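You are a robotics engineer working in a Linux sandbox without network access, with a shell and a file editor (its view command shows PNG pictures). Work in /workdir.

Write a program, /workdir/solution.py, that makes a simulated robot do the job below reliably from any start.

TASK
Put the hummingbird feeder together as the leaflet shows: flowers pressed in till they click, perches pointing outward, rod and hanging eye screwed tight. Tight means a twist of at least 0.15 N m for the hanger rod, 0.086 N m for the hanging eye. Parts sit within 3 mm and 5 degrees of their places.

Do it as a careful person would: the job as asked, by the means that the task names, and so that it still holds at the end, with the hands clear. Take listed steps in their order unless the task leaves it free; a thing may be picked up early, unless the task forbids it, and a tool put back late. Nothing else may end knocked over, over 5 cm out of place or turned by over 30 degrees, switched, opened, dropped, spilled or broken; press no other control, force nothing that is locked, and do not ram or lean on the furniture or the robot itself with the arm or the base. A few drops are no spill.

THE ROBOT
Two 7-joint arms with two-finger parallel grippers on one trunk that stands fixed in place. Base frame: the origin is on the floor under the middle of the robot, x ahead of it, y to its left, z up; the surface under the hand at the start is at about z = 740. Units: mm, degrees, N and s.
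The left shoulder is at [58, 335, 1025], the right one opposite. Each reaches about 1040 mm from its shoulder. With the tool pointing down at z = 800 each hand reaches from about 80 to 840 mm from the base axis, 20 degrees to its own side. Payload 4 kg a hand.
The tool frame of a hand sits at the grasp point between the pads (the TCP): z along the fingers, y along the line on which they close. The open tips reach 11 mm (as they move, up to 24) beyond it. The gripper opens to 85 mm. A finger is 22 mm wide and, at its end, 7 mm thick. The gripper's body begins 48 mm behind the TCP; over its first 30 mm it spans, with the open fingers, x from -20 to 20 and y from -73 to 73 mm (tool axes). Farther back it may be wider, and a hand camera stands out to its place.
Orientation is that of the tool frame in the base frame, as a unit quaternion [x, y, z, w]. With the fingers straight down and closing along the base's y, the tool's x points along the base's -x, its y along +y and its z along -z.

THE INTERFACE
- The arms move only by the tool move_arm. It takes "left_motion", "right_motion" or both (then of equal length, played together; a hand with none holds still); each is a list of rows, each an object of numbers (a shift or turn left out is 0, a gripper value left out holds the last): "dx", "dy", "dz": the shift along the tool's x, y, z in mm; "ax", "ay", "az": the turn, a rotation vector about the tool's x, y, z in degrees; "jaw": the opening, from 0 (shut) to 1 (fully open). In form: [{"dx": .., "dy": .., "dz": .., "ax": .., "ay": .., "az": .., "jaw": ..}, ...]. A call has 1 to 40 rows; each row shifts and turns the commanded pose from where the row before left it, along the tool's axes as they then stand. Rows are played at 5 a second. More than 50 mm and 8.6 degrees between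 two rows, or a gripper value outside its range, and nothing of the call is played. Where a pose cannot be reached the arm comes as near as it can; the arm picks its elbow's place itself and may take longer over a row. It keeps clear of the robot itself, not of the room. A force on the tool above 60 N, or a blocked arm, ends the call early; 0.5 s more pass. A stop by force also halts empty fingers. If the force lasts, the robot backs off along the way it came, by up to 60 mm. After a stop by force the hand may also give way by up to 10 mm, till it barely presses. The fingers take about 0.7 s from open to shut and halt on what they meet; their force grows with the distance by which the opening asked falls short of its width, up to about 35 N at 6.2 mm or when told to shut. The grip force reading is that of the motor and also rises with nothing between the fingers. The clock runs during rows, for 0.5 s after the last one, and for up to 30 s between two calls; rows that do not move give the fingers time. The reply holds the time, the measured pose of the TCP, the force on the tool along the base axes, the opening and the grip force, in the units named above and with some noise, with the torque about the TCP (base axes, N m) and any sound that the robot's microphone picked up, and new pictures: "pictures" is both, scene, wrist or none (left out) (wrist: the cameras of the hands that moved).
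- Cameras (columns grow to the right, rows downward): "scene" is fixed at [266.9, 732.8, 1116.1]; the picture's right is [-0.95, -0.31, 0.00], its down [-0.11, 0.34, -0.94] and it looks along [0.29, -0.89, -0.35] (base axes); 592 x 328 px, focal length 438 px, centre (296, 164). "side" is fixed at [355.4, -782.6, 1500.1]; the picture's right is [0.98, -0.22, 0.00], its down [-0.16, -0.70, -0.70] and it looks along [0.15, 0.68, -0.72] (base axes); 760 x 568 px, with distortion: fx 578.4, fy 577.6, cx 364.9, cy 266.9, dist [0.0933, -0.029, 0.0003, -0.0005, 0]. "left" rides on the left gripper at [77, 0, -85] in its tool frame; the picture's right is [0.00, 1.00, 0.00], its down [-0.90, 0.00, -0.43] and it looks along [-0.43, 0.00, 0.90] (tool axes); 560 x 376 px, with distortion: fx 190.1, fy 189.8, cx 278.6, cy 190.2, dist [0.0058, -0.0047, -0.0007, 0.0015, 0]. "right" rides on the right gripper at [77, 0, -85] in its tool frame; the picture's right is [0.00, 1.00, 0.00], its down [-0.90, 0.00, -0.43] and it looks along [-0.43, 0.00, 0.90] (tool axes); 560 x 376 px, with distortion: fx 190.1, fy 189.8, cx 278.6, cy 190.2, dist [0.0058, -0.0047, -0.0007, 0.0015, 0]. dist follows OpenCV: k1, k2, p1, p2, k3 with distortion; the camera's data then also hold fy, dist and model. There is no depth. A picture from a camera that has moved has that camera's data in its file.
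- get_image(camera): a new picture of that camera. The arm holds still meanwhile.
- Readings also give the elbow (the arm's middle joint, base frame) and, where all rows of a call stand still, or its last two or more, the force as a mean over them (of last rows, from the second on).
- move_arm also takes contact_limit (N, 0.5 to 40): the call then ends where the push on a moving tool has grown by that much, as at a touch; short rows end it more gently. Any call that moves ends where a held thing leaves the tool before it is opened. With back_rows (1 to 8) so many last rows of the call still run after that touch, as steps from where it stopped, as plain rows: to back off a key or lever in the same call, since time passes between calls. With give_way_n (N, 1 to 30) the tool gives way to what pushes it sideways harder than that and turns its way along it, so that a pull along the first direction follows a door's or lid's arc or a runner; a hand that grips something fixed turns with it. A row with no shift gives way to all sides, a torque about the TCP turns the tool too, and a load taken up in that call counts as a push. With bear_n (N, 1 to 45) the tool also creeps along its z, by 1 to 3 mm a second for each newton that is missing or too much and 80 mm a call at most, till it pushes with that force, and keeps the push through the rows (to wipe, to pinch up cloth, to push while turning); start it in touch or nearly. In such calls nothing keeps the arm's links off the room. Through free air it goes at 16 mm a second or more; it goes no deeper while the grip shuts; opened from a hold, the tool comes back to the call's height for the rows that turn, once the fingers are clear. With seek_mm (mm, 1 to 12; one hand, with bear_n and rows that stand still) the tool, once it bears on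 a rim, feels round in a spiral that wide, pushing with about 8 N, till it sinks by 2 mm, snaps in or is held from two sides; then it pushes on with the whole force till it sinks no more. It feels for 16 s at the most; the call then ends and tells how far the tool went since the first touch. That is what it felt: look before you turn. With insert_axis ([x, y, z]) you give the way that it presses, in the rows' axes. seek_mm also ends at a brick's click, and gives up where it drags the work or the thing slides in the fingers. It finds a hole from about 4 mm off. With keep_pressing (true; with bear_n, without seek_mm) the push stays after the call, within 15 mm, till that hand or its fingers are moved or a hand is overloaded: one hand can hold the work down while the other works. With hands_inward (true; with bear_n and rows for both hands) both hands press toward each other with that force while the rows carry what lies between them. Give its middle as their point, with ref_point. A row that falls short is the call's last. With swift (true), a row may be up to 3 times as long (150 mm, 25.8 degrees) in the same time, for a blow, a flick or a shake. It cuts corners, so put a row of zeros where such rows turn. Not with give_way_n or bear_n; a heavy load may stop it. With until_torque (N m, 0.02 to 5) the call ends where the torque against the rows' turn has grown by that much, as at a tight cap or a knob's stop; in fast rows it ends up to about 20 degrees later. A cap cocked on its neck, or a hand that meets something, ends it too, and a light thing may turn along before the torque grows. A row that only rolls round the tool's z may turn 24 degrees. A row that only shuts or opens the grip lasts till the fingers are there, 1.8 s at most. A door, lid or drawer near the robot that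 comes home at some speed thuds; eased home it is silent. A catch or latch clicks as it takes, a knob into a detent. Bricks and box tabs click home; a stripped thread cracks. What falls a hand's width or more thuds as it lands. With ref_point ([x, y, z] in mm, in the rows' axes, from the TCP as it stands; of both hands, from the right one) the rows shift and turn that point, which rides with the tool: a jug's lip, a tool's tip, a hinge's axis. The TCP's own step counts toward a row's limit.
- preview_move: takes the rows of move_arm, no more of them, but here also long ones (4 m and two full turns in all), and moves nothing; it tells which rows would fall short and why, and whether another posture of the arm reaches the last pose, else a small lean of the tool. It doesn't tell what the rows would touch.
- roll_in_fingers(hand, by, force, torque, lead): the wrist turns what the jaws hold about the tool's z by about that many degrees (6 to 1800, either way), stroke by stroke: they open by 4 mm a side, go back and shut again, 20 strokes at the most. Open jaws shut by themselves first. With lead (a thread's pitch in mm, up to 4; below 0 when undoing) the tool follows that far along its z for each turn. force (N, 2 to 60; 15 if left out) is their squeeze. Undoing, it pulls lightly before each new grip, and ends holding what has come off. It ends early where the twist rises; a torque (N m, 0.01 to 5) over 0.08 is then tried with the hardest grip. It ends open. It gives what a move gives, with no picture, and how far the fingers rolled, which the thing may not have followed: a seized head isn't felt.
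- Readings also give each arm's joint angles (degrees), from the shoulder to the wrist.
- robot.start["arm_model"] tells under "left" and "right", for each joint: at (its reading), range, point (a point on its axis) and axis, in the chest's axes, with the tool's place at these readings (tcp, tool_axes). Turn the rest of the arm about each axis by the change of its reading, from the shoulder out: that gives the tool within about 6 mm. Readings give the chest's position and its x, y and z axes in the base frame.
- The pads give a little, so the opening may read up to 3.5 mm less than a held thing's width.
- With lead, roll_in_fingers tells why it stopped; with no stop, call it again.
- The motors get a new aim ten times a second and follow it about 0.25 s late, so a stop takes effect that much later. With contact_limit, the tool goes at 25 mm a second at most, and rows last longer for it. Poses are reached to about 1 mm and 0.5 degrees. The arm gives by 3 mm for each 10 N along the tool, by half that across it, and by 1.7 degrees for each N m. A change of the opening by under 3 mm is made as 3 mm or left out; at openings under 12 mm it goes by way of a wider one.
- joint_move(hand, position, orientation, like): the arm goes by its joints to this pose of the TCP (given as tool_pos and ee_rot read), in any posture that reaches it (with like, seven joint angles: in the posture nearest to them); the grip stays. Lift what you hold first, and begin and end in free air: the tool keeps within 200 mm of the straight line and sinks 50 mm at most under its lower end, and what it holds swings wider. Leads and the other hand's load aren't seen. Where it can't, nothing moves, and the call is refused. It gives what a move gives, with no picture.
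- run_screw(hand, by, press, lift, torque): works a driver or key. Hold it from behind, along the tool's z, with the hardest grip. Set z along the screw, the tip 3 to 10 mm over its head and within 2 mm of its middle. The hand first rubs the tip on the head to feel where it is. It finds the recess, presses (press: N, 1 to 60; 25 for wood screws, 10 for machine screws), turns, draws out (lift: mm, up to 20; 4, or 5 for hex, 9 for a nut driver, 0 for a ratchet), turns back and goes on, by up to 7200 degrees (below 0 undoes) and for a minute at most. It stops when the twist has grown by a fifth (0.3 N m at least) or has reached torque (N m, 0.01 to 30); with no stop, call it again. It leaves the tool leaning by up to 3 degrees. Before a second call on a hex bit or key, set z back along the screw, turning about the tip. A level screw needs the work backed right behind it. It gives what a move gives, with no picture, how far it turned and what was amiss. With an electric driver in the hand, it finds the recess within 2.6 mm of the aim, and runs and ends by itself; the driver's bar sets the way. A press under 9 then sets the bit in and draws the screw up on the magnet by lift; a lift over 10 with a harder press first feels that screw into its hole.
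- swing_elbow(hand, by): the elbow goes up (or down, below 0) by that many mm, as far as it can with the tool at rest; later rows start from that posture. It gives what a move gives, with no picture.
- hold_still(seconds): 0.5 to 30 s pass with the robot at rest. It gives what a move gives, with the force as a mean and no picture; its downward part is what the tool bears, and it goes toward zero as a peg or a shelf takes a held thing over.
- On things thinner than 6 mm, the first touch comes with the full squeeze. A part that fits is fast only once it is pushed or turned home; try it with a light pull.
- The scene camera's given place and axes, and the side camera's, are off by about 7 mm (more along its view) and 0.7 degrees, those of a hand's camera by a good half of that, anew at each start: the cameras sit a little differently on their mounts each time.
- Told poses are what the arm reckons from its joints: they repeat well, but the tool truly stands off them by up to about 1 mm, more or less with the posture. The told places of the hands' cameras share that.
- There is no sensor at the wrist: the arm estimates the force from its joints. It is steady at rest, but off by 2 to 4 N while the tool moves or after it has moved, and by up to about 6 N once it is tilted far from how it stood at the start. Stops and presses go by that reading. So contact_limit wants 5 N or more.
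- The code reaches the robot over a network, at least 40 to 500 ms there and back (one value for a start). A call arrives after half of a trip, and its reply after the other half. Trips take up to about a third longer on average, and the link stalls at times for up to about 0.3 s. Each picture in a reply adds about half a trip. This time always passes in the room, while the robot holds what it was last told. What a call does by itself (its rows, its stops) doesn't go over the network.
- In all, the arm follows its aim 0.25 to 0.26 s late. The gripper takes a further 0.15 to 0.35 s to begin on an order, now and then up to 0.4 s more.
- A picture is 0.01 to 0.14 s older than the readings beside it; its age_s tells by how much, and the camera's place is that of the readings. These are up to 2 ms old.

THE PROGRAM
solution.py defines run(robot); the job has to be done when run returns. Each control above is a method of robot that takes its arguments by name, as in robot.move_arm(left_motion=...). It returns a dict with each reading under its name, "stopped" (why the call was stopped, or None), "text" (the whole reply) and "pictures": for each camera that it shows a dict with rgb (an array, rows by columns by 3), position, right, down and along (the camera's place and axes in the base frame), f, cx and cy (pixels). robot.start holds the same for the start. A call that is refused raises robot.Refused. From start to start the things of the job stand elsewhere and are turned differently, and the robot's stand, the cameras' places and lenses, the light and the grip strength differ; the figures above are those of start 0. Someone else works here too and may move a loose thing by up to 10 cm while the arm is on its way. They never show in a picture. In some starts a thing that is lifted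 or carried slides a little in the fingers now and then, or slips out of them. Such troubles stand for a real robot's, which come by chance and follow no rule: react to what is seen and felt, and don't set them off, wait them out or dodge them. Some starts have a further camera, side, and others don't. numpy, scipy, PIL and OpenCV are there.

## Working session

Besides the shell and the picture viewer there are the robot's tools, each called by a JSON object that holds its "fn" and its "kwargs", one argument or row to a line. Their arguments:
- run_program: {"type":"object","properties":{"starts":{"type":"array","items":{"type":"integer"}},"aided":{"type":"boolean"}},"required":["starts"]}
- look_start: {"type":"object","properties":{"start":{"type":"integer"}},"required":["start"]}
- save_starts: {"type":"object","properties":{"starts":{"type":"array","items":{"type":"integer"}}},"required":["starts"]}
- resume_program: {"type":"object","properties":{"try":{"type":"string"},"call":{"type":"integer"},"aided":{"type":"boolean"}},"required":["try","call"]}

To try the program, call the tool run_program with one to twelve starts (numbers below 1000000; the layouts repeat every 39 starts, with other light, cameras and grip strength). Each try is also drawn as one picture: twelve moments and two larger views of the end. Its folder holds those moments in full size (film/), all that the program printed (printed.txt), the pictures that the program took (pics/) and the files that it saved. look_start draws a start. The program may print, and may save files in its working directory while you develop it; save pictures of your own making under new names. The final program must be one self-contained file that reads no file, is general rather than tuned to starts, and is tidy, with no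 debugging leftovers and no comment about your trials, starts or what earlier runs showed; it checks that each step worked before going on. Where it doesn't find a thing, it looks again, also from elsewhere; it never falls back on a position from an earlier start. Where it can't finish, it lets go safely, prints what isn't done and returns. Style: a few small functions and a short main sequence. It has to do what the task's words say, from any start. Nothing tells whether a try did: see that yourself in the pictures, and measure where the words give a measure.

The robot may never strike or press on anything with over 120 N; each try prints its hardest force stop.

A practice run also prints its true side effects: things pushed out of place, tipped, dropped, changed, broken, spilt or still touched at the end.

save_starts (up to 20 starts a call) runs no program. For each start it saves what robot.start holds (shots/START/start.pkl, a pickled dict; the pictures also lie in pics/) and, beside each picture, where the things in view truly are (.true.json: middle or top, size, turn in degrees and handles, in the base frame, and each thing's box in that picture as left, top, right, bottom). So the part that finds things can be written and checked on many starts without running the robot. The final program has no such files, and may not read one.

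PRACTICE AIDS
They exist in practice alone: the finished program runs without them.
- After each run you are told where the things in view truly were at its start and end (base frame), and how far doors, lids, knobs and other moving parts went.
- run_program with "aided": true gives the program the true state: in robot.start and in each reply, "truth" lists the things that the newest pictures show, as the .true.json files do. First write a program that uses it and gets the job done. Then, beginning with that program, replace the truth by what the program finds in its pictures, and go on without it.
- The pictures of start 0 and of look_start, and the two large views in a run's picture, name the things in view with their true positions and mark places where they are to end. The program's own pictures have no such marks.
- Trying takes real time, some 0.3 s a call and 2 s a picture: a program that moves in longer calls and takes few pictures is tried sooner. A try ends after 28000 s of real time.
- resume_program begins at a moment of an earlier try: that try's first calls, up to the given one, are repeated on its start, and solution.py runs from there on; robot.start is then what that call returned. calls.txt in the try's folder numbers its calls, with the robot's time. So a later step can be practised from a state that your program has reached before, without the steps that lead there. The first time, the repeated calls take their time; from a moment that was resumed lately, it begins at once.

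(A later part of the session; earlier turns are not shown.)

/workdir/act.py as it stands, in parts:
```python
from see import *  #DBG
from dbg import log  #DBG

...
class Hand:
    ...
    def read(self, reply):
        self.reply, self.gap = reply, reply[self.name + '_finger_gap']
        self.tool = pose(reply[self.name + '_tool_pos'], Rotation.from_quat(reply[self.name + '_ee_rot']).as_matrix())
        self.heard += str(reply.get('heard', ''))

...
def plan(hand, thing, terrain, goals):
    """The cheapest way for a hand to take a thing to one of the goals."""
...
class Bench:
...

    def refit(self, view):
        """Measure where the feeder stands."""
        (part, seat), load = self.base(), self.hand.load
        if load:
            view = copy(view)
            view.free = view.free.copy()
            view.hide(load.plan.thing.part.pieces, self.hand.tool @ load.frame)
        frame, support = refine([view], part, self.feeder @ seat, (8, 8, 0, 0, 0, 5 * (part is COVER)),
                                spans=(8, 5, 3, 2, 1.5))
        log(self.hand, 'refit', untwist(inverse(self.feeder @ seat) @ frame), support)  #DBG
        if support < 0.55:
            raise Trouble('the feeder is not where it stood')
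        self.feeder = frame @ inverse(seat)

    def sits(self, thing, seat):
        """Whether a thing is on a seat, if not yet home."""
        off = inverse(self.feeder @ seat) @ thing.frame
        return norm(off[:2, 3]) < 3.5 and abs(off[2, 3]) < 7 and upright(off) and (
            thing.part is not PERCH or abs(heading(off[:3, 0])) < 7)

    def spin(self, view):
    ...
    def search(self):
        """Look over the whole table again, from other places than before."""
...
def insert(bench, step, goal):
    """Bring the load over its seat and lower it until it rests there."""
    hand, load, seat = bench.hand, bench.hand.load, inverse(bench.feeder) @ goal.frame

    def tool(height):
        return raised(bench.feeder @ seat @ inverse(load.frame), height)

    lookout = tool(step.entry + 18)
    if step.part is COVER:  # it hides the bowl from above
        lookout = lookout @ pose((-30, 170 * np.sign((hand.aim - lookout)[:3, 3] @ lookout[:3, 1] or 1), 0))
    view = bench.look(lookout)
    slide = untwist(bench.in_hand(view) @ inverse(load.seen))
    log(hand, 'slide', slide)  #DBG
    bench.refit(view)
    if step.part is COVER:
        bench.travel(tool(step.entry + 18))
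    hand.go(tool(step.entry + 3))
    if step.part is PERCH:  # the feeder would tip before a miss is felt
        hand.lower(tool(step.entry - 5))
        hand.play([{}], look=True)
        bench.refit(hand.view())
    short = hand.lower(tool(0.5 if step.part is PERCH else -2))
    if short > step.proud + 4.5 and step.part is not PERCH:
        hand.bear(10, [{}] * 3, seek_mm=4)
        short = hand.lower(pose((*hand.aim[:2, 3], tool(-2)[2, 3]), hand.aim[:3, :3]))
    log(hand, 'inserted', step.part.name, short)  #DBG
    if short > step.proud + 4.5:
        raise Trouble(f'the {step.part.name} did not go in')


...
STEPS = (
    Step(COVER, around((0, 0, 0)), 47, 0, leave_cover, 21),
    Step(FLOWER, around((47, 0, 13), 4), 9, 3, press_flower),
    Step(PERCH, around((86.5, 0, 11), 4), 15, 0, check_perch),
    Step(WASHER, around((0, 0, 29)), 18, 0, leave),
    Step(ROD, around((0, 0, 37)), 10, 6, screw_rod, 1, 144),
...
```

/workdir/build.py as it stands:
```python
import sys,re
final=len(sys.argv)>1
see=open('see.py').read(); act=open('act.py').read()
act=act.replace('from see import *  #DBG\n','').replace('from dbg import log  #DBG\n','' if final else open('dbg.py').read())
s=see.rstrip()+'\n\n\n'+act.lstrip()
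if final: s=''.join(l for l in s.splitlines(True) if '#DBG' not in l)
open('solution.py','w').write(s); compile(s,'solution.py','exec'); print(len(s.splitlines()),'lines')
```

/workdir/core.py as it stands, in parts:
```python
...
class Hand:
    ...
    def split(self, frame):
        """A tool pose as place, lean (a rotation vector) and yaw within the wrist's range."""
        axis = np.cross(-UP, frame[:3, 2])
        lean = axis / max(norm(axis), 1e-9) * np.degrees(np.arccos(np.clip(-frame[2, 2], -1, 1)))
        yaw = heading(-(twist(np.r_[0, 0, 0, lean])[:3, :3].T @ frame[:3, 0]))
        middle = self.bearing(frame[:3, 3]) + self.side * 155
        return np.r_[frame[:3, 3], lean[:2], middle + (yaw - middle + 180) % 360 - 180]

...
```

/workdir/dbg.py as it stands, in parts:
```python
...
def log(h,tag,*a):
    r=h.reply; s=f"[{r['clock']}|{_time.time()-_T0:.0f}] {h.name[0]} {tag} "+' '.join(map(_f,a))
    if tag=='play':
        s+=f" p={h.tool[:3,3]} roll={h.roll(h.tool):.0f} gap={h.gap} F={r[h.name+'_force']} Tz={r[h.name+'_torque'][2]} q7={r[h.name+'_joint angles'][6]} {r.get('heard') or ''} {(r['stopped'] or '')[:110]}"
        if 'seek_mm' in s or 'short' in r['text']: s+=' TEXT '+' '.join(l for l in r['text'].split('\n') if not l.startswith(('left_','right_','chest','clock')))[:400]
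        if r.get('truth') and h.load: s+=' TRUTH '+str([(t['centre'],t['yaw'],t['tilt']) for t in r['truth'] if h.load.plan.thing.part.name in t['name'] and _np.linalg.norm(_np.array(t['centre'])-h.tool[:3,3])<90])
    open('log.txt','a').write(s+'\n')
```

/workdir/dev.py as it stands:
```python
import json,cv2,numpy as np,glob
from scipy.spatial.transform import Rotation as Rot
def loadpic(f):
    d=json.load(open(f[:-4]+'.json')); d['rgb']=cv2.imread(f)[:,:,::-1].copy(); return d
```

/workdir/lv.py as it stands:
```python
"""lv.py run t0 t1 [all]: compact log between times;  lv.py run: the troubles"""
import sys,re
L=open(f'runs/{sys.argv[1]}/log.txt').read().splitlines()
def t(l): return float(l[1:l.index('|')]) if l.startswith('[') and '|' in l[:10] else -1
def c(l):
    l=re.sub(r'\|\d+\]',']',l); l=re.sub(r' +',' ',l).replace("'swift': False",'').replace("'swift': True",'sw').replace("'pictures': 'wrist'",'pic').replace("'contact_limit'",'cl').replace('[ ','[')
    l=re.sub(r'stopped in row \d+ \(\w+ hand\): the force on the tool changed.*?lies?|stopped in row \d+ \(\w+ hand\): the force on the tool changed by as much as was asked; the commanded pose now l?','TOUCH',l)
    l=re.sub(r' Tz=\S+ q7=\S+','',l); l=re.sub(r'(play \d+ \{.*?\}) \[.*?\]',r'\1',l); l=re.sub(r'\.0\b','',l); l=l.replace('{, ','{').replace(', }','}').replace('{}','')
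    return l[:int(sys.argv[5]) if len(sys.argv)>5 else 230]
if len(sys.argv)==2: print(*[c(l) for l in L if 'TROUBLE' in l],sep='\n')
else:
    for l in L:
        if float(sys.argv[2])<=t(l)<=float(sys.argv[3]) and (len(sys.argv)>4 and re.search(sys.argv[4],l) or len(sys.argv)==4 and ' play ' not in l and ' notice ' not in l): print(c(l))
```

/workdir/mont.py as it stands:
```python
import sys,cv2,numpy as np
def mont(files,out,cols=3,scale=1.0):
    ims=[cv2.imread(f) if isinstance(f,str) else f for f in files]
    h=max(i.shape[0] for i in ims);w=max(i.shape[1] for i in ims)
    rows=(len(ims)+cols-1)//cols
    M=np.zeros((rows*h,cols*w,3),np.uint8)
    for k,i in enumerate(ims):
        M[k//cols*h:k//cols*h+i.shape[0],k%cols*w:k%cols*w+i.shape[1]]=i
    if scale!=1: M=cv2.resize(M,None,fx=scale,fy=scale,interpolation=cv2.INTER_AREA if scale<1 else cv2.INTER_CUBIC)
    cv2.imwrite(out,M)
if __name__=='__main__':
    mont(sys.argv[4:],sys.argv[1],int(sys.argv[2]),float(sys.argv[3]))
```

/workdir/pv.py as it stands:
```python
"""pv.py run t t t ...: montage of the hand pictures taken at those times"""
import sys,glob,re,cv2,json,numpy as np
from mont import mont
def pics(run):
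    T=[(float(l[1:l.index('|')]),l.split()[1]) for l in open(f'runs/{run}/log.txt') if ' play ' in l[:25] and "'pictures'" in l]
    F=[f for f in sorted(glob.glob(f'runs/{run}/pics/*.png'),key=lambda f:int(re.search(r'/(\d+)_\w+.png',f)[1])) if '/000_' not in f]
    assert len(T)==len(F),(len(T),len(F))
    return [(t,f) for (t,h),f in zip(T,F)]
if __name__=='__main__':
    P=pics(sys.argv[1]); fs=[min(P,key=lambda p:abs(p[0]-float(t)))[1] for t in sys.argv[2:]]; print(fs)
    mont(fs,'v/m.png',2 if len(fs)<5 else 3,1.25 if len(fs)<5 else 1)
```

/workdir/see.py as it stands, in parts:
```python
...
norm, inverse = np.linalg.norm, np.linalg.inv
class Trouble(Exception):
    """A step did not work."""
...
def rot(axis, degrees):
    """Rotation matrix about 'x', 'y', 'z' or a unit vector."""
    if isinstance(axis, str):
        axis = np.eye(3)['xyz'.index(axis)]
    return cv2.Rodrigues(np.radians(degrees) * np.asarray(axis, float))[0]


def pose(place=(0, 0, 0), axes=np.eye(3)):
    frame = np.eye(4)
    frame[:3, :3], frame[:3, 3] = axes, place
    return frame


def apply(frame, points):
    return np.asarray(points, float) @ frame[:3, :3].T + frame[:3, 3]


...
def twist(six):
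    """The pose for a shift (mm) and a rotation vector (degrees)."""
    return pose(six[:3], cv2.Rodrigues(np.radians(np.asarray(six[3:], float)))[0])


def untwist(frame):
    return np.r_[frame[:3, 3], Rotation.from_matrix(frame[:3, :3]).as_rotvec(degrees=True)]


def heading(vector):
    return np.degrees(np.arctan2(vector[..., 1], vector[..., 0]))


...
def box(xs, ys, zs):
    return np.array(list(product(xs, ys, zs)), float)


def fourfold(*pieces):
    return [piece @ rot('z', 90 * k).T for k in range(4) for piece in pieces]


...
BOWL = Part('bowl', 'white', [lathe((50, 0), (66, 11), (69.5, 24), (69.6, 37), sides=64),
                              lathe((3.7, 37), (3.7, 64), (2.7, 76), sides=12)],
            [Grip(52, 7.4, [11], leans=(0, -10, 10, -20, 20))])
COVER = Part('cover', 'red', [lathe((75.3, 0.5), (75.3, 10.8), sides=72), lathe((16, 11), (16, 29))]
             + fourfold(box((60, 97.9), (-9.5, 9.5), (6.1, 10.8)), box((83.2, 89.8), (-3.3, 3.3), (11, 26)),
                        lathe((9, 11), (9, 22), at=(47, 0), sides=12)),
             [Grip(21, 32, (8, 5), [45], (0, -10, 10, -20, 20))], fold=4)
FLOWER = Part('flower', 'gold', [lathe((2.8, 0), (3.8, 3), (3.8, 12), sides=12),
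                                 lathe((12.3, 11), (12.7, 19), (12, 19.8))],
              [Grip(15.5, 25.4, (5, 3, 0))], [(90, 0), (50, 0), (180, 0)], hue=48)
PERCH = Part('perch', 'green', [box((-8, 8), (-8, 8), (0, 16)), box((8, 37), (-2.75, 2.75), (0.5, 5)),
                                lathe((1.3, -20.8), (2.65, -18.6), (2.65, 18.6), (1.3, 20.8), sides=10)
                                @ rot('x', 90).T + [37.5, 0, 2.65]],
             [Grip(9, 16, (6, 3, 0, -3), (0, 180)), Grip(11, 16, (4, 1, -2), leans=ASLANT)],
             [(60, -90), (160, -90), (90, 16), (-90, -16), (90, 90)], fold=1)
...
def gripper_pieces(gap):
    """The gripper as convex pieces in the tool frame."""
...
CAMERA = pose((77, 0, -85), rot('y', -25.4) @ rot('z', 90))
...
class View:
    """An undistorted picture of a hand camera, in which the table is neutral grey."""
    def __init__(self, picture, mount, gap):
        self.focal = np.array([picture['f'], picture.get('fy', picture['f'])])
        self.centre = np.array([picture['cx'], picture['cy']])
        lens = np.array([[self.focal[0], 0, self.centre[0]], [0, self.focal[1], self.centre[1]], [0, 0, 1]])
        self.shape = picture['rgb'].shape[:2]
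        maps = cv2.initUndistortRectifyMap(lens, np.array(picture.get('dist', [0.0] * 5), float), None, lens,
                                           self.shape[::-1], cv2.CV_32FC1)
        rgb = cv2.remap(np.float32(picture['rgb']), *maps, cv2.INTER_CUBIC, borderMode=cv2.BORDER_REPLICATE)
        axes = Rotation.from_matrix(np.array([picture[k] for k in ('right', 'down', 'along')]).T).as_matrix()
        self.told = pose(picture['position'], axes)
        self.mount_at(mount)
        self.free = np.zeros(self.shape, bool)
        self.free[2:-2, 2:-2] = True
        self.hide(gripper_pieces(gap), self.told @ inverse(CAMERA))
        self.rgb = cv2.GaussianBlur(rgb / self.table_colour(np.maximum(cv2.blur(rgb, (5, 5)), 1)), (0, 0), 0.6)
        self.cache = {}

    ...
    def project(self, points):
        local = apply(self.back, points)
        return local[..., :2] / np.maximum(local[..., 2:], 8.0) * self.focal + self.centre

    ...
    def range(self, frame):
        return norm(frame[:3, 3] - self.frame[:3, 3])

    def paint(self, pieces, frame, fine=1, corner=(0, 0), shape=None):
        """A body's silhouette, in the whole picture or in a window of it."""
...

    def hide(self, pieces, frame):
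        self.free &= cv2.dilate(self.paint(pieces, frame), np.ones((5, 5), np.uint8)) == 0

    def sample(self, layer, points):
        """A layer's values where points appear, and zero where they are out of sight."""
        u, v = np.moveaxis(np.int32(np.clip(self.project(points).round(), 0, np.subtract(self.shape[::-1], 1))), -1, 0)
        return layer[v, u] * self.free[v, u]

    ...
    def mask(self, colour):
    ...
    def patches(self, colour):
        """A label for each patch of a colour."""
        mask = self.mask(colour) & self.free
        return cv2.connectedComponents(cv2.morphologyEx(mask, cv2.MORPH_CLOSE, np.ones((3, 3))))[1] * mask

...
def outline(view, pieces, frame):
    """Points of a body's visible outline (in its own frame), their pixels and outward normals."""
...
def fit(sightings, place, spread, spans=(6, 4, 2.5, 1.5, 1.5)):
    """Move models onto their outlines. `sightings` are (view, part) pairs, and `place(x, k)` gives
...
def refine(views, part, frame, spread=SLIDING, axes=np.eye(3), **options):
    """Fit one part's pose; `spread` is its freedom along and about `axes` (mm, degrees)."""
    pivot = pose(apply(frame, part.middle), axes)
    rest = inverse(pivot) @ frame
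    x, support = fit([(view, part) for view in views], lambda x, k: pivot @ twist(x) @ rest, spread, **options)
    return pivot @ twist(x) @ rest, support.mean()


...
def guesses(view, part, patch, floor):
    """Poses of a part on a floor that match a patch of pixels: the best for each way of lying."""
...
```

```bash
cd /workdir && cat exlib.py | head -60; ls -t ex*.py m?.py t1?.py | head -5; cat ex9.py | tail -60; grep -n " 33[0-9]\.[0-9] s\| 34[0-9]\.[0-9] s" runs/017_start4/calls.txt; grep mount runs/017_start4/log.txt; python lv.py 017_start4 339 339.4 notice 900
```

```text
np.set_printoptions(precision=2,suppress=True,linewidth=150)
def dn(p,yaw=0): return pose(p,rot('z',yaw)@DOWN)
def say(h,tag,goal=None):
    r=h.reply; extra={k:v for k,v in r.items() if not k.startswith(('left','right','chest','pictures','text','truth','clock','arm_model','stopped in')) and v}
    print(f"[{r['clock']}] {h.name[0]} {tag}: p={h.tool[:3,3]}",'' if goal is None else f"err={untwist(inverse(goal)@h.tool)}",f"gap={h.gap} F={h.force} T={r[h.name+'_torque']} gf={r[h.name+'_grip_force']}",extra or '')
def other(h): return [l for l in h.reply['text'].split('\n') if not l.startswith(('left_','right_','chest','clock'))]
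def settle(h,goal,tol=.25,n=4,**kw):
    for k in range(n):
        e=untwist(inverse(goal)@h.tool)
        if norm(e[:2])<tol and abs(e[2])<2*tol and norm(e[3:])<.4: break
        h.go(goal,**kw); say(h,'settle',goal)
def at_height(h,z): return pose((*h.aim[:2,3],max(z,h.aim[2,3])),h.aim[:3,:3])
def travel(h,goal,z=900,**kw):
    up=pose((*goal[:2,3],max(z,goal[2,3])),goal[:3,:3])
    h.go(at_height(h,z),up,goal,**kw)
def calibrate(h,kind,T,top):
    V=[]; b=h.bearing(T[:3,3])
    for psi,back,side,z in((20,45,0,45),(110,0,30,85),(200,45,0,45),(110,70,-30,45)):
        yaw=b+h.side*psi; g=dn(T[:3,3]+rot('z',yaw)@[back,side,0]+[0,0,top+z],yaw)
        if not V: travel(h,g,930,look=True,rest=2)
        else: h.go(g,look=True,rest=2,step=48,turn=20)
        say(h,'cal',g); V.append(h.view())
    def place(x,k): return V[k].frame@inverse(V[k].told@twist(x[:6]))@T@twist(np.r_[x[6:8],0,0,0,x[8]])
    x,s=fit([(v,PARTS[kind]) for v in V],place,[8,8,8,1,1,1,20,20,10],(14,10,6,4,2.5,1.5,1.5))
    h.mount=twist(x[:6]); print('MOUNT',h.name,repr(x),s)
    return T@twist(np.r_[x[6:8],0,0,0,x[8]])
def pick(h,kind,T,yaw,tipz,width,top,squeeze=0):
    """T rough; yaw absolute, or relative to the part for a perch"""
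    y=lambda T: yaw+(heading(T[:,0]) if kind=='perch' else 0)
    g=dn(T[:3,3]+rot('z',y(T))@[40,0,0]+[0,0,top+45],y(T))
    travel(h,g,max(880,g[2,3]),gap=width+16,look=True,rest=2); say(h,'look',g)
    T,s=refine([h.view()],PARTS[kind],T,[9,9,0,0,0,9]); print(' fit',kind,T[:3,3],heading(T[:,0]),s)
    g=dn(T[:3,3]+[0,0,tipz+tip_reach(width)],y(T))
    h.go(shifted(g,[0,0,top-tipz+12]),g,rest=1); say(h,'down',g)
    G=h.tool; h.jaws(squeeze); say(h,'shut',g)
    hold=inverse(G)@T; hold[1,3]=0
    h.go(shifted(g,[0,0,15]),look=True,rest=2); say(h,'lift')
    H,s=refine([h.view()],PARTS[kind],h.tool@hold,[3,1,3,1,3,3],h.tool[:3,:3]); print(' inhand',inh(h,hold,H),s)
    return hold
def insert(h,kind,hold,seat,depth,press,z=900,target=None):
    g=seat@inverse(hold)
    hv=shifted(g,[0,0,depth+18]); travel(h,hv,z,look=True,rest=2); say(h,'hover',hv); v=h.view()
    H,s=refine([v],PARTS[kind],h.tool@hold,[3,1,3,1,3,3],h.tool[:3,:3]); print(' inhand',inh(h,hold,H),s)
    if target:
        T,s=refine([v],PARTS[target[0]],target[1],[5,5,0,0,0,3]); print(' target',T[:3,3],heading(T[:,0]),s)
        g=T@inverse(target[1])@g
    hv=shifted(g,[0,0,depth+3]); h.go(hv,rest=2); say(h,'near',hv)
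    h.go(shifted(g,[0,0,-3]),contact_limit=6); say(h,'descend',g); print(other(h))
    if h.tool[2,3]-g[2,3]>min(4,depth/2):
        h.play([{}]*3,bear_n=press,seek_mm=4); say(h,'seek',g); print(other(h))
    else:
        h.play([{}]*6,bear_n=press); say(h,'press',g); print(other(h))
    return g
def release(h,width,rise=50):
    h.jaws(width+10); say(h,'open'); h.go(shifted(h.tool,[0,0,rise]),look=True,rest=2); say(h,'up')
    for t in h.reply.get('truth',[]): 
        if norm(np.array(t['centre'][:2])-h.tool[:2,3])<130: print('   ',t['name'],t['centre'],t['yaw'],t['tilt'])

def inh(h,hold,H):
    A=inverse(h.tool)@H
t15.py
t14.py
t13.py
t12.py
t11.py
import pickle
def stance(h,place,turn,lean=0):
    b=h.bearing(place)
    return pose(place,rot('z',b)@rot('y',-lean)@rot('z',h.side*turn)@DOWN)
def run(robot):
    H=[Hand(robot,'left'),Hand(robot,'right')]
    out=[]
    def shot(h,g,**kw):
        h.go(g,rest=2,look=True,step=70,turn=20); say(h,'view',g); print(h.reply[h.name+'_joint angles'])
        out.append((h.name,h.reply['pictures'][h.name],h.gap,h.reply.get('truth')))
    for h in H: out.append((h.name,robot.start['pictures'][h.name],h.gap,robot.start.get('truth')))
    for h in H:
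        shot(h,stance(h,(690,400*h.side,930),15,10))
        shot(h,stance(h,(380,480*h.side,990),15))
    for h in H:
        for t in (15,110,205,300): shot(h,stance(h,(520,120*h.side,920),t))
        if h is H[0]: h.go(stance(h,(380,480*h.side,990),200),step=70,turn=20)
    pickle.dump(out,open('survey.pkl','wb'))
150:150 331.0 s move_arm
151:151 332.2 s move_arm
152:152 335.2 s move_arm
153:153 337.8 s move_arm
154:154 339.3 s move_arm
155:155 341.7 s move_arm
156:156 344.3 s move_arm
157:157 345.5 s move_arm
[17.1|81] l mount [ 1.49 -5.21  1.97 -0.27 -0.07 -0.17]
[31.8|100] r mount [ 2.69  0.15 -0.    0.19 -0.07  0.35]
[339.3] l notice [moat[520.3 85.4 740. ] y1 t0 s0.54; eye[240.4 -623.6 755. ] y-14 t108 s0.49; eye[233.7 -734.2 751.7] y82 t90 s0.55; eye[755.8 -144.9 751.7] y135 t90 s0.83; washer[854.7 -408. 752.9] y0 t90 s0.59; washer[651.8 -211.2 752.9] y96 t90 s0.57; rod[718.1 253.5 740. ] y12 t0 s0.93] [leaflet[846.2 -199.1 740. ] y-4 t0 s1.00; rack[545.3 -430.6 740. ] y90 t0 s0.94]
```

```bash
cd /workdir && cat > rf.py <<'EOF'
"""offline harness: the refit pictures of a run"""
import re,sys,numpy as np,cv2,pickle,os
from act import *
from dev import loadpic
from pv import pics
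from mont import mont
def refits(run):
    L=open(f'runs/{run}/log.txt').read().splitlines(); P=pics(run); out=[]; mounts={}; n={}; gap=None; last=None; load=None
    for l in L:
        if not l.startswith('['): continue
        t=float(l[1:l.index('|')]); w=l.split()
        if w[2]=='mount': mounts[w[1]]=twist(np.array(re.findall(r'-?\d+\.?\d*',l[l.index('mount'):]),float))
        if w[2]=='play': gap=float(re.search(r'gap=(\S+)',l)[1]); load='TRUTH' in l
        if w[2]=='inserted': last=w[3]; n[last]=n.get(last,0)+1
        if w[2]=='refit':
            f=[p for p in P if p[0]<=t][-1][1]
            out.append(dict(t=t,hand=w[1],file=f,gap=gap,n=dict(n),mount=mounts[w[1]],load=load,old=l[l.index('refit'):]))
    return out
def view(r): return View(loadpic(r['file']),r['mount'],r['gap'])
def coarse(v):
    labels=v.patches('red'); k=np.bincount(labels.ravel())[1:].argmax()+1
    g=guesses(v,COVER,np.argwhere(labels==k)[:,::-1],769)
    return pose((*g[0].frame[:2,3],769),g[0].frame[:3,:3]) if g else None
def draw(v,items,scale=3,at=None,size=330):
    im=np.uint8(np.clip(v.rgb[...,::-1]*170,0,255)); im=cv2.resize(im,None,fx=scale,fy=scale,interpolation=cv2.INTER_CUBIC)
    for vv,part,frame in items:
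        for p in outline(vv,part.pieces,frame)[1]: cv2.circle(im,(int((p[0]+.5)*scale),int((p[1]+.5)*scale)),1,(255,255,0),-1)
    im=np.pad(im,((size,size),(size,size),(0,0))); p=np.int32(v.project(at)*scale)
    return im[p[1]:p[1]+2*size,p[0]:p[0]+2*size]
if __name__=='__main__':
    for r in refits(sys.argv[1]): print(r['t'],r['hand'],r['file'][-14:],r['gap'],r['load'],list(r['n'].values()),r['old'])
EOF
python rf.py 017_start4 | cut -c1-150
```

```text
107.0 l s/050_left.png 31.9 True [] refit [-1.56  0.33  0.    0.    0.    0.  ] 0.81
133.9 r /064_right.png 25.2 True [1] refit [-0.24  0.12  0.    0.    0.    0.07] 1.00
159.3 r /080_right.png 25.6 True [1, 1] refit [ 1.11 -0.11  0.    0.    0.   -0.21] 1.00
183.5 r /096_right.png 25.2 True [1, 2] refit [ 0.41 -0.38  0.    0.    0.    0.81] 0.99
207.1 r /111_right.png 25.6 True [1, 3] refit [ 0.93 -0.35  0.    0.    0.   -0.05] 0.99
231.3 r /126_right.png 16.0 True [1, 4] refit [-0.19  0.14  0.    0.    0.    0.02] 0.99
234.8 r /129_right.png 16.0 True [1, 4] refit [-0.55  0.04  0.    0.    0.   -0.12] 0.96
239.1 r /133_right.png 27.9 False [1, 4, 1] refit [-0.    0.3   0.    0.    0.    0.05] 0.92
253.9 r /139_right.png 16.0 True [1, 4, 1] refit [-0.1  -1.09  0.    0.    0.   -0.24] 0.95
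257.3 r /143_right.png 16.0 True [1, 4, 1] refit [-0.25 -0.36  0.    0.    0.    0.09] 0.99
261.6 r /146_right.png 27.9 False [1, 4, 2] refit [-0.02  0.17  0.    0.    0.   -0.5 ] 0.88
277.5 r /153_right.png 16.0 True [1, 4, 2] refit [ 1.02 -0.1   0.    0.    0.    0.17] 1.00
281.0 r /156_right.png 16.0 True [1, 4, 2] refit [-0.23 -0.16  0.    0.    0.    0.15] 1.00
285.3 r /159_right.png 27.9 False [1, 4, 3] refit [ 0.36  0.65  0.    0.    0.   -0.25] 0.81
307.8 r /167_right.png 16.0 True [1, 4, 3] refit [-0.93  0.45  0.    0.    0.   -0.05] 1.00
311.2 r /170_right.png 16.0 True [1, 4, 3] refit [0.03 0.32 0.   0.   0.   0.  ] 1.00
315.5 r /173_right.png 27.9 False [1, 4, 4] refit [-0.37  0.03  0.    0.    0.   -0.05] 0.74
327.8 r /180_right.png 22.9 True [1, 4, 4] refit [ 0.48  0.05  0.    0.    0.   -0.1 ] 0.77
352.3 l s/191_left.png 5.7 True [1, 4, 4, 1] refit [-0.15  1.68  0.    0.    0.   -0.08] 0.83
405.3 l s/210_left.png 5.7 True [1, 4, 4, 1, 1] refit [1.05 0.93 0.   0.   0.   0.12] 0.84
443.7 l s/220_left.png 31.9 False [1, 4, 4, 1, 2] refit [10.23 -0.4   0.    0.    0.    3.69] 0.68
464.3 l s/227_left.png 31.9 False [1, 4, 4, 1, 2] refit [-6.27  0.07  0.    0.    0.    1.87] 0.83
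483.7 l s/233_left.png 32.3 False [1, 4, 4, 1, 2] refit [ 7.14 14.88  0.    0.    0.    5.07] 0.73
```

```bash
cd /workdir && cp see.py v/see_v2.py && cp act.py v/act_v2.py && cat > rf1.py <<'EOF'
from rf import *
from copy import copy
def without(view,pieces,frame):
    view=copy(view); view.free=view.free.copy(); view.hide(pieces,frame); return view
def mounted_of(r,t):
    n=r['n']; M=[]
    for st in STEPS:
        k=min(n.get(st.part.name,0),len(st.seats))
        if st.part is FLOWER and k<4 or st.part is PERCH and k<4: k=0
        M+=[(st.part,s) for s in st.seats[:k]]
    return M
def joint(views,M,feeder,use,passes=((10,6,4),(3,2),(1.5,1.5))):
    for spans in passes:
        S,seats=[],[]
        for v in views:
            for part,seat in M[::-1]:
                if part in use: S.append((v,part)); seats.append(seat)
                v=without(v,part.pieces,feeder@seat)
        x,sup=fit(S,lambda x,k:feeder@twist(x)@seats[k],(8,8,0,0,0,8),spans)
        feeder=feeder@twist(x)
    return feeder,sup,[(v,p,feeder@s) for (v,p),s in zip(S,seats)]
def yawfix(v,F):
    tabs = np.concatenate(fourfold(box((84, 90, 95), (-6, 0, 6), [11]))); hit = 2 * np.int32(v.mask('red') | v.mask('green')) - 1
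    return F@pose(axes=rot('z',max(range(-45,45),key=lambda y:v.sample(hit,apply(F,tabs@rot('z',y).T)).sum())))
if __name__=='__main__':
    ims=[]
    for r in refits(sys.argv[1]):
        if not float(sys.argv[2])<=r['t']<=float(sys.argv[3]): continue
        v=view(r); M=mounted_of(r,r['t']); F=coarse(v)
        if F is None:
            tool=v.told@inverse(CAMERA); F=pose((*tool[:2,3],769))
        F=yawfix(v,F); F=joint([v],M,F,(COVER,FLOWER))[0]; F=yawfix(v,F); F=joint([v],M,F,(COVER,FLOWER))[0]
        s=f"{r['t']} {r['hand']} "
        for use in ((COVER,),(FLOWER,),(COVER,FLOWER,PERCH),(COVER,FLOWER)):
            G,sup,items=joint([v],M,F,use); s+=f" | {G[:2,3].round(1)} {heading(G[:3,0])%90:.1f} s{sup[-1]:.2f}" if len(sup) else ''
        old=refine([v],COVER,F,(8,8,0,0,0,5),spans=(8,5,3,2,1.5))[0]
        print(s,'| old',old[:2,3].round(1),round(heading(old[:3,0])%90,1))
        ims.append(draw(v,items,at=F[:3,3],size=300))
    mont(ims[-6:],'v/m.png',3,.9)
EOF
time python rf1.py 017_start4 230 500
```

```text
231.3 r  | [459.9 -68.7] 60.6 s0.98 | [460.1 -68.7] 60.6 s0.62 | [460.  -68.7] 60.6 s0.99 | [460.  -68.7] 60.6 s0.99 | old [459.9 -68.8] 60.6
234.8 r  | [459.6 -69.2] 60.4 s0.93 | [459.7 -69.2] 60.5 s0.00 | [459.7 -69.2] 60.4 s0.93 | [459.7 -69.2] 60.4 s0.93 | old [459.6 -69.2] 60.4
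239.1 r  | [459.4 -69.1] 60.5 s0.92 | [459.4 -69.1] 60.5 s0.00 | [459.4 -69.1] 60.5 s0.92 | [459.4 -69.1] 60.5 s0.92 | old [459.4 -69.1] 60.5
253.9 r  | [ 534.2 -116.5] 13.2 s0.03 | [ 534.4 -115.8] 13.4 s0.00 | [ 534.2 -116.5] 13.2 s0.03 | [ 534.2 -116.5] 13.2 s0.03 | old [ 534.7 -115.9] 13.6
257.3 r  | [ 536.2 -120.8] 6.8 s0.00 | [ 536.2 -120.8] 6.8 s0.00 | [ 536.2 -120.8] 6.8 s0.00 | [ 536.2 -120.8] 6.8 s0.00 | old [ 536.2 -120.8] 6.8
261.6 r  | [460.3 -70. ] 59.8 s0.89 | [460.4 -69.8] 60.0 s1.00 | [460.4 -69.9] 59.9 s0.86 | [460.4 -69.9] 59.9 s0.86 | old [460.3 -70. ] 59.9
277.5 r  | [498.   10.7] 60.6 s0.07 | [504.5  11.3] 65.2 s0.00 | [504.4  10. ] 64.7 s0.04 | [504.4  10. ] 64.7 s0.04 | old [503.7   9.1] 65.1
281.0 r  | [503.4   8.7] 64.6 s0.05 | [504.7  12.8] 63.8 s0.00 | [504.5  13. ] 64.1 s0.02 | [504.5  13. ] 64.1 s0.02 | old [503.6   8.5] 64.7
285.3 r  | [460.5 -68.8] 59.9 s0.80 | [460.3 -69.4] 59.9 s0.89 | [460.4 -69. ] 59.9 s0.83 | [460.4 -69. ] 59.9 s0.83 | old [460.5 -68.8] 59.9
307.8 r  | [384.8 -24.7] 14.5 s0.04 | [384.9 -24.9] 14.6 s0.00 | [384.8 -24.7] 14.5 s0.04 | [384.8 -24.7] 14.5 s0.04 | old [384.9 -25. ] 14.5
311.2 r  | [382.7 -16.5] 5.8 s0.00 | [382.7 -16.5] 5.8 s0.00 | [382.7 -16.5] 5.8 s0.00 | [382.7 -16.5] 5.8 s0.00 | old [382.7 -16.5] 5.8
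315.5 r  | [459.1 -69.5] 59.8 s1.00 | [459.4 -69.4] 59.7 s1.00 | [459.2 -69.5] 59.9 s1.00 | [459.2 -69.5] 59.8 s1.00 | old [459.2 -69.6] 59.8
327.8 r  | [459.3 -69.1] 59.8 s1.00 | [459.7 -69.4] 59.7 s0.35 | [459.5 -69.3] 60.0 s1.00 | [459.4 -69.2] 59.8 s1.00 | old [459.4 -69.1] 59.7
352.3 l  | [457.9 -68.5] 59.7 s0.97 | [457.8 -68.7] 59.5 s0.93 | [457.9 -68.6] 59.7 s0.97 | [457.9 -68.6] 59.6 s0.97 | old [457.9 -68.4] 59.7
405.3 l  | [458.  -68.7] 59.5 s1.00 | [457.7 -69.2] 59.5 s0.93 | [457.9 -68.9] 59.7 s1.00 | [457.9 -68.8] 59.4 s1.00 | old [457.9 -68.6] 59.5
443.7 l  | [465.9 -62. ] 46.3 s0.84 | [464.9 -63.1] 45.8 s0.76 | [465.9 -62.4] 46.5 s0.81 | [465.6 -62.2] 46.4 s0.78 | old [465.7 -62. ] 46.2
464.3 l  | [460.9 -66. ] 41.3 s1.00 | [460.5 -66.3] 40.9 s0.89 | [460.8 -66.1] 41.3 s1.00 | [460.7 -66. ] 41.1 s1.00 | old [460.8 -65.9] 41.1
483.7 l  | [468. -51.] 5.1 s0.98 | [467.5 -51.2] 5.1 s0.79 | [467.9 -51.3] 5.4 s0.98 | [467.9 -51. ] 5.1 s0.97 | old [467.9 -51. ] 5.2
real	0m8.223s
user	0m7.812s
sys	0m0.514s
```

```bash
cd /workdir && python rf1.py 017_start7 380 800 | cut -c1-190; python rf1.py 017_start2 380 900 | cut -c1-190;  python rf1.py 017_start10 480 600 | cut -c1-190; python rf1.py 017_start9 350 900 | cut -c1-190
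```

```text
413.9 l  | [343.9 156.3] 26.8 s1.00 | [344.1 156.2] 26.7 s0.84 | [343.9 156.3] 26.7 s0.99 | [343.9 156.3] 26.8 s1.00 | old [343.8 156.4] 26.9
434.3 l  | [344.9 158.1] 24.7 s1.00 | [344.9 157.9] 24.2 s0.71 | [344.9 158.1] 24.5 s1.00 | [344.8 158.1] 24.5 s1.00 | old [344.8 158.1] 24.7
454.0 l  | [344.9 158. ] 24.5 s1.00 | [344.9 157.9] 24.1 s0.76 | [345. 158.] 24.3 s1.00 | [344.9 158. ] 24.4 s1.00 | old [344.8 158. ] 24.5
473.8 l  | [346.2 158.8] 24.2 s1.00 | [346.  158.5] 24.0 s0.88 | [346.3 158.7] 24.0 s1.00 | [346.1 158.8] 24.2 s1.00 | old [346.1 158.8] 24.1
493.7 l  | [347.  158.5] 24.1 s1.00 | [347.1 158.3] 23.7 s0.73 | [347.1 158.5] 24.0 s1.00 | [347.  158.5] 24.0 s1.00 | old [347.  158.5] 24.1
513.2 l  | [347.6 158.1] 23.2 s1.00 | [347.7 157.9] 23.1 s0.71 | [347.8 158. ] 23.0 s1.00 | [347.7 158.1] 23.2 s1.00 | old [347.6 158.1] 23.2
533.7 l  | [347.6 158. ] 22.6 s1.00 | [347.6 157.9] 22.2 s0.86 | [347.8 157.9] 22.5 s1.00 | [347.6 158. ] 22.5 s1.00 | old [347.6 158. ] 22.6
553.5 l  | [348.7 156.8] 3.9 s0.99 | [348.7 156.7] 3.9 s0.87 | [348.7 156.7] 4.4 s0.98 | [348.6 156.8] 3.9 s0.99 | old [348.6 156.8] 4.0
573.1 l  | [350.3 158. ] 39.8 s1.00 | [350.4 158. ] 39.6 s0.85 | [350.4 158. ] 40.8 s0.94 | [350.3 158. ] 39.7 s1.00 | old [350.3 158. ] 39.7
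597.8 l  | [352.3 159.2] 35.9 s0.92 | [351.4 158.9] 35.5 s0.93 | [352.2 159.2] 37.1 s0.91 | [352.  159.1] 35.7 s0.92 | old [352.3 159.2] 36.2
638.6 l  | [352.2 159.3] 36.0 s1.00 | [353.1 158.8] 36.7 s0.85 | [352.3 159.2] 37.2 s0.98 | [352.3 159.2] 36.1 s1.00 | old [352.2 159.4] 36.1
655.2 l  | [352.9 159. ] 35.5 s0.99 | [352.3 158.6] 36.1 s0.86 | [352.9 158.9] 37.3 s0.99 | [352.7 158.9] 36.1 s1.00 | old [353.  159.1] 36.1
669.6 l  | [352.8 159.5] 36.2 s0.99 | [352.4 159.6] 36.3 s0.88 | [352.8 159.5] 37.0 s0.99 | [352.6 159.5] 36.3 s0.99 | old [352.7 159.6] 36.2
685.8 l  | [353.7 159.9] 35.5 s1.00 | [353.  159.9] 35.8 s0.95 | [353.5 159.9] 36.9 s0.99 | [353.6 159.9] 36.0 s1.00 | old [353.8 160.1] 35.9
700.4 l  | [353.5 160.6] 36.2 s1.00 | [353.3 160.4] 36.0 s1.00 | [353.5 160.5] 36.9 s0.98 | [353.4 160.6] 36.1 s1.00 | old [353.5 160.7] 36.1
716.8 l  | [354.6 160.9] 36.1 s1.00 | [354.1 160.8] 35.9 s0.86 | [354.4 160.8] 36.9 s0.99 | [354.4 160.9] 35.9 s1.00 | old [354.6 161.1] 36.0
731.4 l  | [354.2 161.4] 35.5 s1.00 | [353.9 161.3] 35.6 s0.95 | [354.2 161.4] 36.6 s0.98 | [354.1 161.4] 35.5 s1.00 | old [354.2 161.5] 35.6
748.2 l  | [357.1 162.5] 39.7 s1.00 | [356.6 162.1] 40.3 s0.98 | [357.1 162.4] 41.2 s0.99 | [356.9 162.3] 40.2 s1.00 | old [357.1 162.5] 39.9
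762.6 l  | [359.4 164.1] 78.5 s0.99 | [359.1 164. ] 78.1 s0.98 | [359.3 164.1] 79.4 s0.99 | [359.3 164. ] 78.3 s0.99 | old [359.4 164.3] 78.3
397.7 l  | [361.4 112.3] 1.0 s0.99 | [361.6 111.9] 0.9 s1.00 | [361.5 112. ] 0.7 s0.99 | [361.5 112.2] 0.9 s0.99 | old [361.4 112.4] 0.8
418.1 l  | [361.8 112.9] 0.2 s1.00 | [361.7 112.6] 0.0 s0.96 | [361.8 112.8] 0.2 s1.00 | [361.8 112.9] 0.2 s1.00 | old [361.8 113. ] 0.4
439.4 l  | [363.  113.4] 0.3 s1.00 | [362.9 113.1] 0.2 s1.00 | [363.  113.2] 0.2 s1.00 | [363.  113.3] 0.3 s1.00 | old [363.  113.4] 0.4
460.0 l  | [363.7 113.7] 0.0 s1.00 | [363.9 113.6] 0.2 s0.98 | [363.7 113.5] 0.1 s1.00 | [363.7 113.7] 0.1 s1.00 | old [363.6 113.8] 0.2
481.0 l  | [364.7 113.9] 89.7 s1.00 | [364.6 113.7] 89.9 s0.98 | [364.6 113.7] 89.7 s1.00 | [364.6 113.8] 89.8 s1.00 | old [364.6 113.9] 89.8
501.5 l  | [365.1 114. ] 89.5 s1.00 | [365.2 113.8] 89.7 s0.98 | [365.1 113.8] 89.5 s1.00 | [365.1 113.9] 89.6 s1.00 | old [365.1 114. ] 89.6
522.1 l  | [365.4 114. ] 89.4 s1.00 | [365.2 113.8] 89.4 s1.00 | [365.4 113.8] 89.3 s1.00 | [365.3 113.9] 89.4 s1.00 | old [365.3 114. ] 89.5
542.7 l  | [366.3 113.4] 89.0 s1.00 | [366.3 113.2] 89.0 s0.98 | [366.3 113.2] 89.0 s1.00 | [366.3 113.3] 89.0 s1.00 | old [366.3 113.4] 89.1
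563.5 l  | [368.  114.3] 55.5 s1.00 | [367.8 114. ] 55.2 s0.98 | [368.  114.3] 56.0 s0.99 | [368.  114.2] 55.3 s1.00 | old [368.  114.4] 55.4
584.0 l  | [367.6 114.2] 61.7 s1.00 | [367.5 114. ] 61.4 s0.98 | [367.5 114.1] 62.3 s0.99 | [367.6 114.1] 61.5 s1.00 | old [367.5 114.3] 61.6
611.4 l  | [374.3 116.1] 52.2 s0.88 | [374.  115.7] 51.8 s0.97 | [374.3 116. ] 52.9 s0.88 | [374.2 116. ] 52.0 s0.88 | old [374.4 116.1] 52.1
669.6 l  | [367.  112.9] 51.0 s0.99 | [366.7 113. ] 51.1 s1.00 | [366.9 112.9] 51.6 s0.98 | [366.9 112.9] 51.0 s1.00 | old [367. 113.] 51.0
724.4 l  | [367.  113.5] 50.5 s1.00 | [366.9 113.2] 50.8 s1.00 | [367.  113.5] 51.3 s1.00 | [366.9 113.5] 50.7 s1.00 | old [367.  113.8] 50.8
741.8 l  | [368.1 113.7] 51.4 s1.00 | [368.1 113.1] 51.0 s0.98 | [368.1 113.5] 51.6 s1.00 | [368.1 113.5] 51.0 s1.00 | old [368.3 113.7] 51.0
757.4 l  | [368.1 114.3] 51.0 s1.00 | [367.8 114.2] 50.4 s1.00 | [368.1 114.3] 51.1 s1.00 | [368.1 114.3] 50.6 s1.00 | old [368.1 114.5] 50.7
774.9 l  | [368.9 114.8] 50.6 s1.00 | [368.6 114.5] 50.2 s0.93 | [368.9 114.7] 50.7 s0.98 | [368.8 114.7] 50.2 s1.00 | old [369.1 114.9] 50.1
790.8 l  | [369.2 115.5] 49.6 s1.00 | [369.4 115.4] 50.5 s0.98 | [369.3 115.6] 50.6 s0.99 | [369.2 115.5] 50.3 s0.99 | old [369.3 115.6] 50.2
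808.3 l  | [369.9 115.8] 49.8 s0.99 | [369.3 115.4] 49.2 s1.00 | [369.8 115.7] 50.2 s0.99 | [369.8 115.7] 49.3 s1.00 | old [370.  115.9] 49.6
823.7 l  | [369.9 117. ] 48.1 s1.00 | [370.2 116.9] 48.5 s0.95 | [370.1 117. ] 48.8 s1.00 | [370. 117.] 48.5 s1.00 | old [370.  117.1] 48.4
841.6 l  | [373.2 117.9] 58.2 s1.00 | [372.8 117.7] 57.7 s0.98 | [373.  117.6] 59.0 s0.99 | [373.  117.8] 57.8 s1.00 | old [373.3 118. ] 58.0
857.7 l  | [375. 119.] 5.4 s1.00 | [374.4 118.8] 4.6 s1.00 | [375.  118.8] 6.2 s0.99 | [374.8 118.9] 4.8 s1.00 | old [375.  119.2] 4.9
485.2 l  | [432.1   3.2] 30.4 s0.99 | [432.4   3.1] 31.0 s0.91 | [432.1   3.2] 30.8 s0.99 | [432.1   3.2] 30.8 s0.99 | old [432.    3.4] 30.7
518.6 l  | [433.9  -1.7] 24.1 s1.00 | [433.8  -1.9] 24.3 s0.98 | [434.1  -1.8] 24.4 s1.00 | [433.9  -1.8] 24.3 s1.00 | old [433.9  -1.6] 24.3
538.9 l  | [429.5   5.7] 6.5 s1.00 | [429.3   5.6] 6.8 s1.00 | [429.6   5.5] 6.7 s1.00 | [429.5   5.6] 6.8 s1.00 | old [429.5   5.8] 6.9
558.6 l  | [434.8  -2.3] 58.2 s0.58 | [435.4   0.9] 58.7 s0.93 | [435.5  -0.1] 58.7 s0.28 | [435.2  -1.6] 58.3 s0.60 | old [434.5  -2.3] 58.0
378.1 l  | [409.5  79. ] 9.7 s1.00 | [409.4  78.7] 9.7 s0.92 | [409.7  79. ] 9.7 s1.00 | [409.4  78.9] 9.8 s1.00 | old [409.4  79.1] 10.0
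398.4 l  | [410.1  78.5] 9.7 s1.00 | [409.9  78.1] 9.5 s0.87 | [410.3  78.4] 9.5 s1.00 | [410.   78.4] 9.6 s1.00 | old [410.   78.5] 9.8
417.4 l  | [411.3  79.4] 8.2 s1.00 | [411.   79.1] 8.0 s0.92 | [411.5  79.4] 8.0 s1.00 | [411.2  79.3] 8.1 s1.00 | old [411.2  79.4] 8.2
436.7 l  | [412.8  79.3] 6.5 s1.00 | [412.7  79. ] 6.5 s0.98 | [413.1  79.2] 6.4 s1.00 | [412.8  79.2] 6.6 s1.00 | old [412.8  79.3] 6.7
455.5 l  | [413.3  79.3] 6.3 s1.00 | [413.   78.9] 6.2 s0.92 | [413.6  79.2] 6.1 s1.00 | [413.2  79.2] 6.2 s1.00 | old [413.3  79.3] 6.4
474.6 l  | [414.1  79.3] 5.5 s1.00 | [414.1  78.9] 5.4 s0.96 | [414.4  79.2] 5.3 s1.00 | [414.1  79.2] 5.5 s1.00 | old [414.1  79.2] 5.6
493.3 l  | [415.   79.2] 5.0 s1.00 | [414.8  78.8] 5.2 s0.91 | [415.2  79.1] 4.8 s1.00 | [414.9  79.1] 5.1 s1.00 | old [415.   79.2] 5.1
511.9 l  | [417.1  78.5] 80.2 s1.00 | [417.1  78.4] 80.1 s0.89 | [417.2  78.5] 80.8 s1.00 | [417.1  78.5] 80.2 s1.00 | old [417.1  78.5] 80.4
530.8 l  | [416.9  77.6] 67.8 s1.00 | [416.8  77.1] 68.0 s0.88 | [416.9  77.5] 68.9 s0.95 | [416.9  77.5] 68.0 s1.00 | old [416.9  77.7] 67.8
553.8 l  | [424.4  78.9] 56.5 s1.00 | [423.8  79. ] 56.6 s0.98 | [424.3  78.8] 57.8 s0.97 | [424.2  78.9] 56.6 s1.00 | old [424.5  78.9] 56.7
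632.2 l  | [424.2  79. ] 56.5 s1.00 | [423.8  79. ] 56.8 s0.93 | [424.3  79. ] 57.8 s1.00 | [424.2  79. ] 56.9 s1.00 | old [424.3  79.2] 56.9
660.9 l  | [424.3  79.3] 56.3 s1.00 | [424.4  78.8] 57.2 s0.97 | [424.4  79.1] 57.8 s0.99 | [424.3  79.2] 57.1 s1.00 | old [424.3  79.5] 57.0
676.8 l  | [425.9  78.7] 56.1 s1.00 | [425.4  78.4] 56.2 s0.93 | [425.7  78.4] 57.4 s0.99 | [425.7  78.6] 56.3 s1.00 | old [425.9  78.8] 56.5
690.7 l  | [426.6  81.5] 53.0 s0.99 | [426.7  81.4] 53.8 s0.95 | [426.6  81.4] 54.3 s0.99 | [426.7  81.5] 53.6 s1.00 | old [426.7  81.6] 53.5
707.0 l  | [429.1  82.9] 50.3 s1.00 | [428.6  82.2] 50.3 s0.95 | [429.   82.6] 51.2 s1.00 | [428.9  82.7] 50.2 s0.99 | old [429.2  82.9] 50.1
721.6 l  | [430.2  83.9] 48.6 s1.00 | [430.4  83. ] 48.9 s0.98 | [430.3  83.7] 49.8 s0.99 | [430.2  83.7] 48.7 s1.00 | old [430.2  84.1] 48.7
737.3 l  | [434.1  85.7] 44.3 s1.00 | [433.5  85.2] 44.2 s0.81 | [434.   85.6] 45.1 s0.99 | [433.9  85.6] 44.2 s1.00 | old [434.2  85.8] 43.9
751.1 l  | [434.4  86.1] 43.7 s1.00 | [434.5  85.5] 44.3 s0.95 | [434.5  85.8] 44.7 s0.97 | [434.3  86. ] 43.9 s1.00 | old [434.4  86.2] 43.5
767.3 l  | [438.5  85.3] 54.9 s1.00 | [437.8  84.8] 54.7 s0.91 | [438.4  85.2] 56.1 s1.00 | [438.4  85.2] 54.9 s1.00 | old [438.6  85.4] 54.9
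781.8 l  | [441.7  85.9] 2.3 s1.00 | [441.9  85.7] 2.2 s0.98 | [441.7  85.7] 3.3 s0.99 | [441.7  85.8] 2.0 s1.00 | old [441.6  86. ] 2.0
```

```bash
cd /workdir && python - <<'EOF'
import re
s=open('see.py').read()
s=s.replace('''        self.free[2:-2, 2:-2] = True
        self.hide(gripper_pieces(gap), self.told @ inverse(CAMERA))
''','''        self.free[2:-2, 2:-2] = True
        self.free = self.without(gripper_pieces(gap), self.told @ inverse(CAMERA)).free
''')
s=s.replace('''    def hide(self, pieces, frame):
        self.free &= cv2.dilate(self.paint(pieces, frame), np.ones((5, 5), np.uint8)) == 0
''','''    def without(self, pieces, frame):
        """The view with what a body hides left out."""
        view = copy(self)
        view.free = self.free & (cv2.dilate(self.paint(pieces, frame), np.ones((5, 5), np.uint8)) == 0)
        return view
''')
open('see.py','w').write(s)
a=open('act.py').read()
i=a.index('    def refit(self, view):'); j=a.index('    def sits(self')
a=a[:i]+'''    def refit(self, view):
        """Measure where the feeder stands, by its bowl or else by its cover and flowers."""
        load, feeder = self.hand.load, self.feeder
        if load:
            view = view.without(load.plan.thing.part.pieces, self.hand.tool @ load.frame)
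        for spans in ((12, 8, 5), (6, 4, 3), (2, 1.5)):
            sightings, seats, behind = [], [], view
            for part, seat in self.mounted[:0:-1] or self.mounted:
                if part in (BOWL, COVER, FLOWER):
                    sightings.append((behind, part))
                    seats.append(seat)
                behind = behind.without(part.pieces, feeder @ seat)
            x, support = fit(sightings, lambda x, k: feeder @ twist(x) @ seats[k], (8, 8, 0, 0, 0, 5 * (part is COVER)), spans)
            feeder = feeder @ twist(x)
        log(self.hand, 'refit', untwist(inverse(self.feeder) @ feeder), support[-1], feeder[:2, 3], heading(feeder[:3, 0]), truths(self.hand))  #DBG
        if support[-1] < 0.6:
            raise Trouble('the feeder is not where it stood')
        self.feeder = feeder

'''+a[j:]
a=a.replace("from dbg import log  #DBG","from dbg import log, truths  #DBG")
open('act.py','w').write(a)
b=open('build.py').read().replace('from dbg import log  #DBG','from dbg import log, truths  #DBG')
b=b.replace("final=len(sys.argv)>1","final=sys.argv[1:]==['final']").replace("open('solution.py','w')","if sys.argv[1:] and not final: s+='\\n\\n'+open(sys.argv[1]).read()\nopen('solution.py','w')")
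open('build.py','w').write(b)
open('dbg.py','a').write('''def truths(h):
    T=h.reply.get('truth') or []; c=[t for t in T if 'cover' in t['name']]
    if not c: return ''
    c=c[0]; near=[t for t in T if _np.hypot(t['centre'][0]-c['centre'][0],t['centre'][1]-c['centre'][1])<125]
    return f"TRUE cover {c['centre']} y{(c['yaw']-45)%90} t{c['tilt']} perch {[(t['yaw']-c['yaw']+90)%90-45 for t in near if 'perch' in t['name']]} "+' '.join(f"{t['name'].split()[-1]}{t['centre']}y{t['yaw']}" for t in near if t['name'].split()[-1] in('rod','eye'))
''')
EOF
grep -n " 51[0-9]\.[0-9] s" runs/017_start7/calls.txt; python lv.py 017_start7 506 548 . 200; grep -l arm_model runs/01[0-6]*/solution.py | head -3; grep -n "dry\|log" dry.py | head
```

```text
192:192 513.2 s move_arm
193:193 514.6 s move_arm
194:194 516.6 s move_arm
[506.2] l play 2  p=[347.6 157.6 887.9] roll=35 gap=17.3 F=[1.8, 0.7, 2.7] 
[506.2] l rod 6.20 1.30
[507.5] l play 1  p=[347.4 158. 888. ] roll=34 gap=32 F=[1.4, -0.1, 2.5] 
[513.2] l play 22 {sw, pic} p=[345.9 158.7 890.8] roll=323 gap=32 F=[0.2, -0.9, -0.3] 
[513.2] l refit [0.42 -0.55 0. 0. 0. 1.12] 0.75
[514.6] l play 3 {cl: 6} p=[346.9 157.2 887.8] roll=323 gap=32 F=[-1, -0.2, 0.6] TOUCHi
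[516.6] l play 1  p=[347.3 157.5 887.9] roll=323 gap=17.3 F=[1.1, 0.1, 0.1] 
[525.1] l play 14 {'bear_n': 8} p=[347.4 157.3 887.2] roll=34 gap=17.3 F=[0.7, 0.5, 7.8] 
[526.2] l play 2  p=[347.3 157.5 887.2] roll=34 gap=17.3 F=[0.6, -0.6, 3.6] 
[526.2] l rod 5.30 0.70
[528] l play 1  p=[347.2 157.4 887.3] roll=34 gap=32 F=[0.1, 0, -0.7] 
[533.7] l play 22 {sw, pic} p=[347.1 157.6 889.3] roll=323 gap=32 F=[0.6, 0.1, -1.5] 
[533.7] l refit [-0.06 -0.22 0. 0. 0. 2.41] 0.74
[535.1] l play 3 {cl: 6} p=[347.1 157.2 887.1] roll=323 gap=32 F=[0, 0, -0.9] TOUCHi
[536.4] l play 1  p=[347.2 157.3 887.2] roll=323 gap=17.3 F=[0.6, 0.2, -1.3] 
[544.9] l play 14 {'bear_n': 8} p=[348.2 156.3 886.6] roll=35 gap=17.3 F=[-0.5, 0.2, 8] 
[546.1] l play 2  p=[348.1 156.4 886.6] roll=35 gap=17.3 F=[0.8, -1.6, 3] 
[546.1] l rod 4.60 0.10
[547.8] l play 1  p=[348.1 156.4 886.7] roll=35 gap=32 F=[-0.1, 0.1, -0.2] 
runs/010_start16/solution.py
runs/011_start16/solution.py
runs/012_start16/solution.py
52:act.log=lg
```

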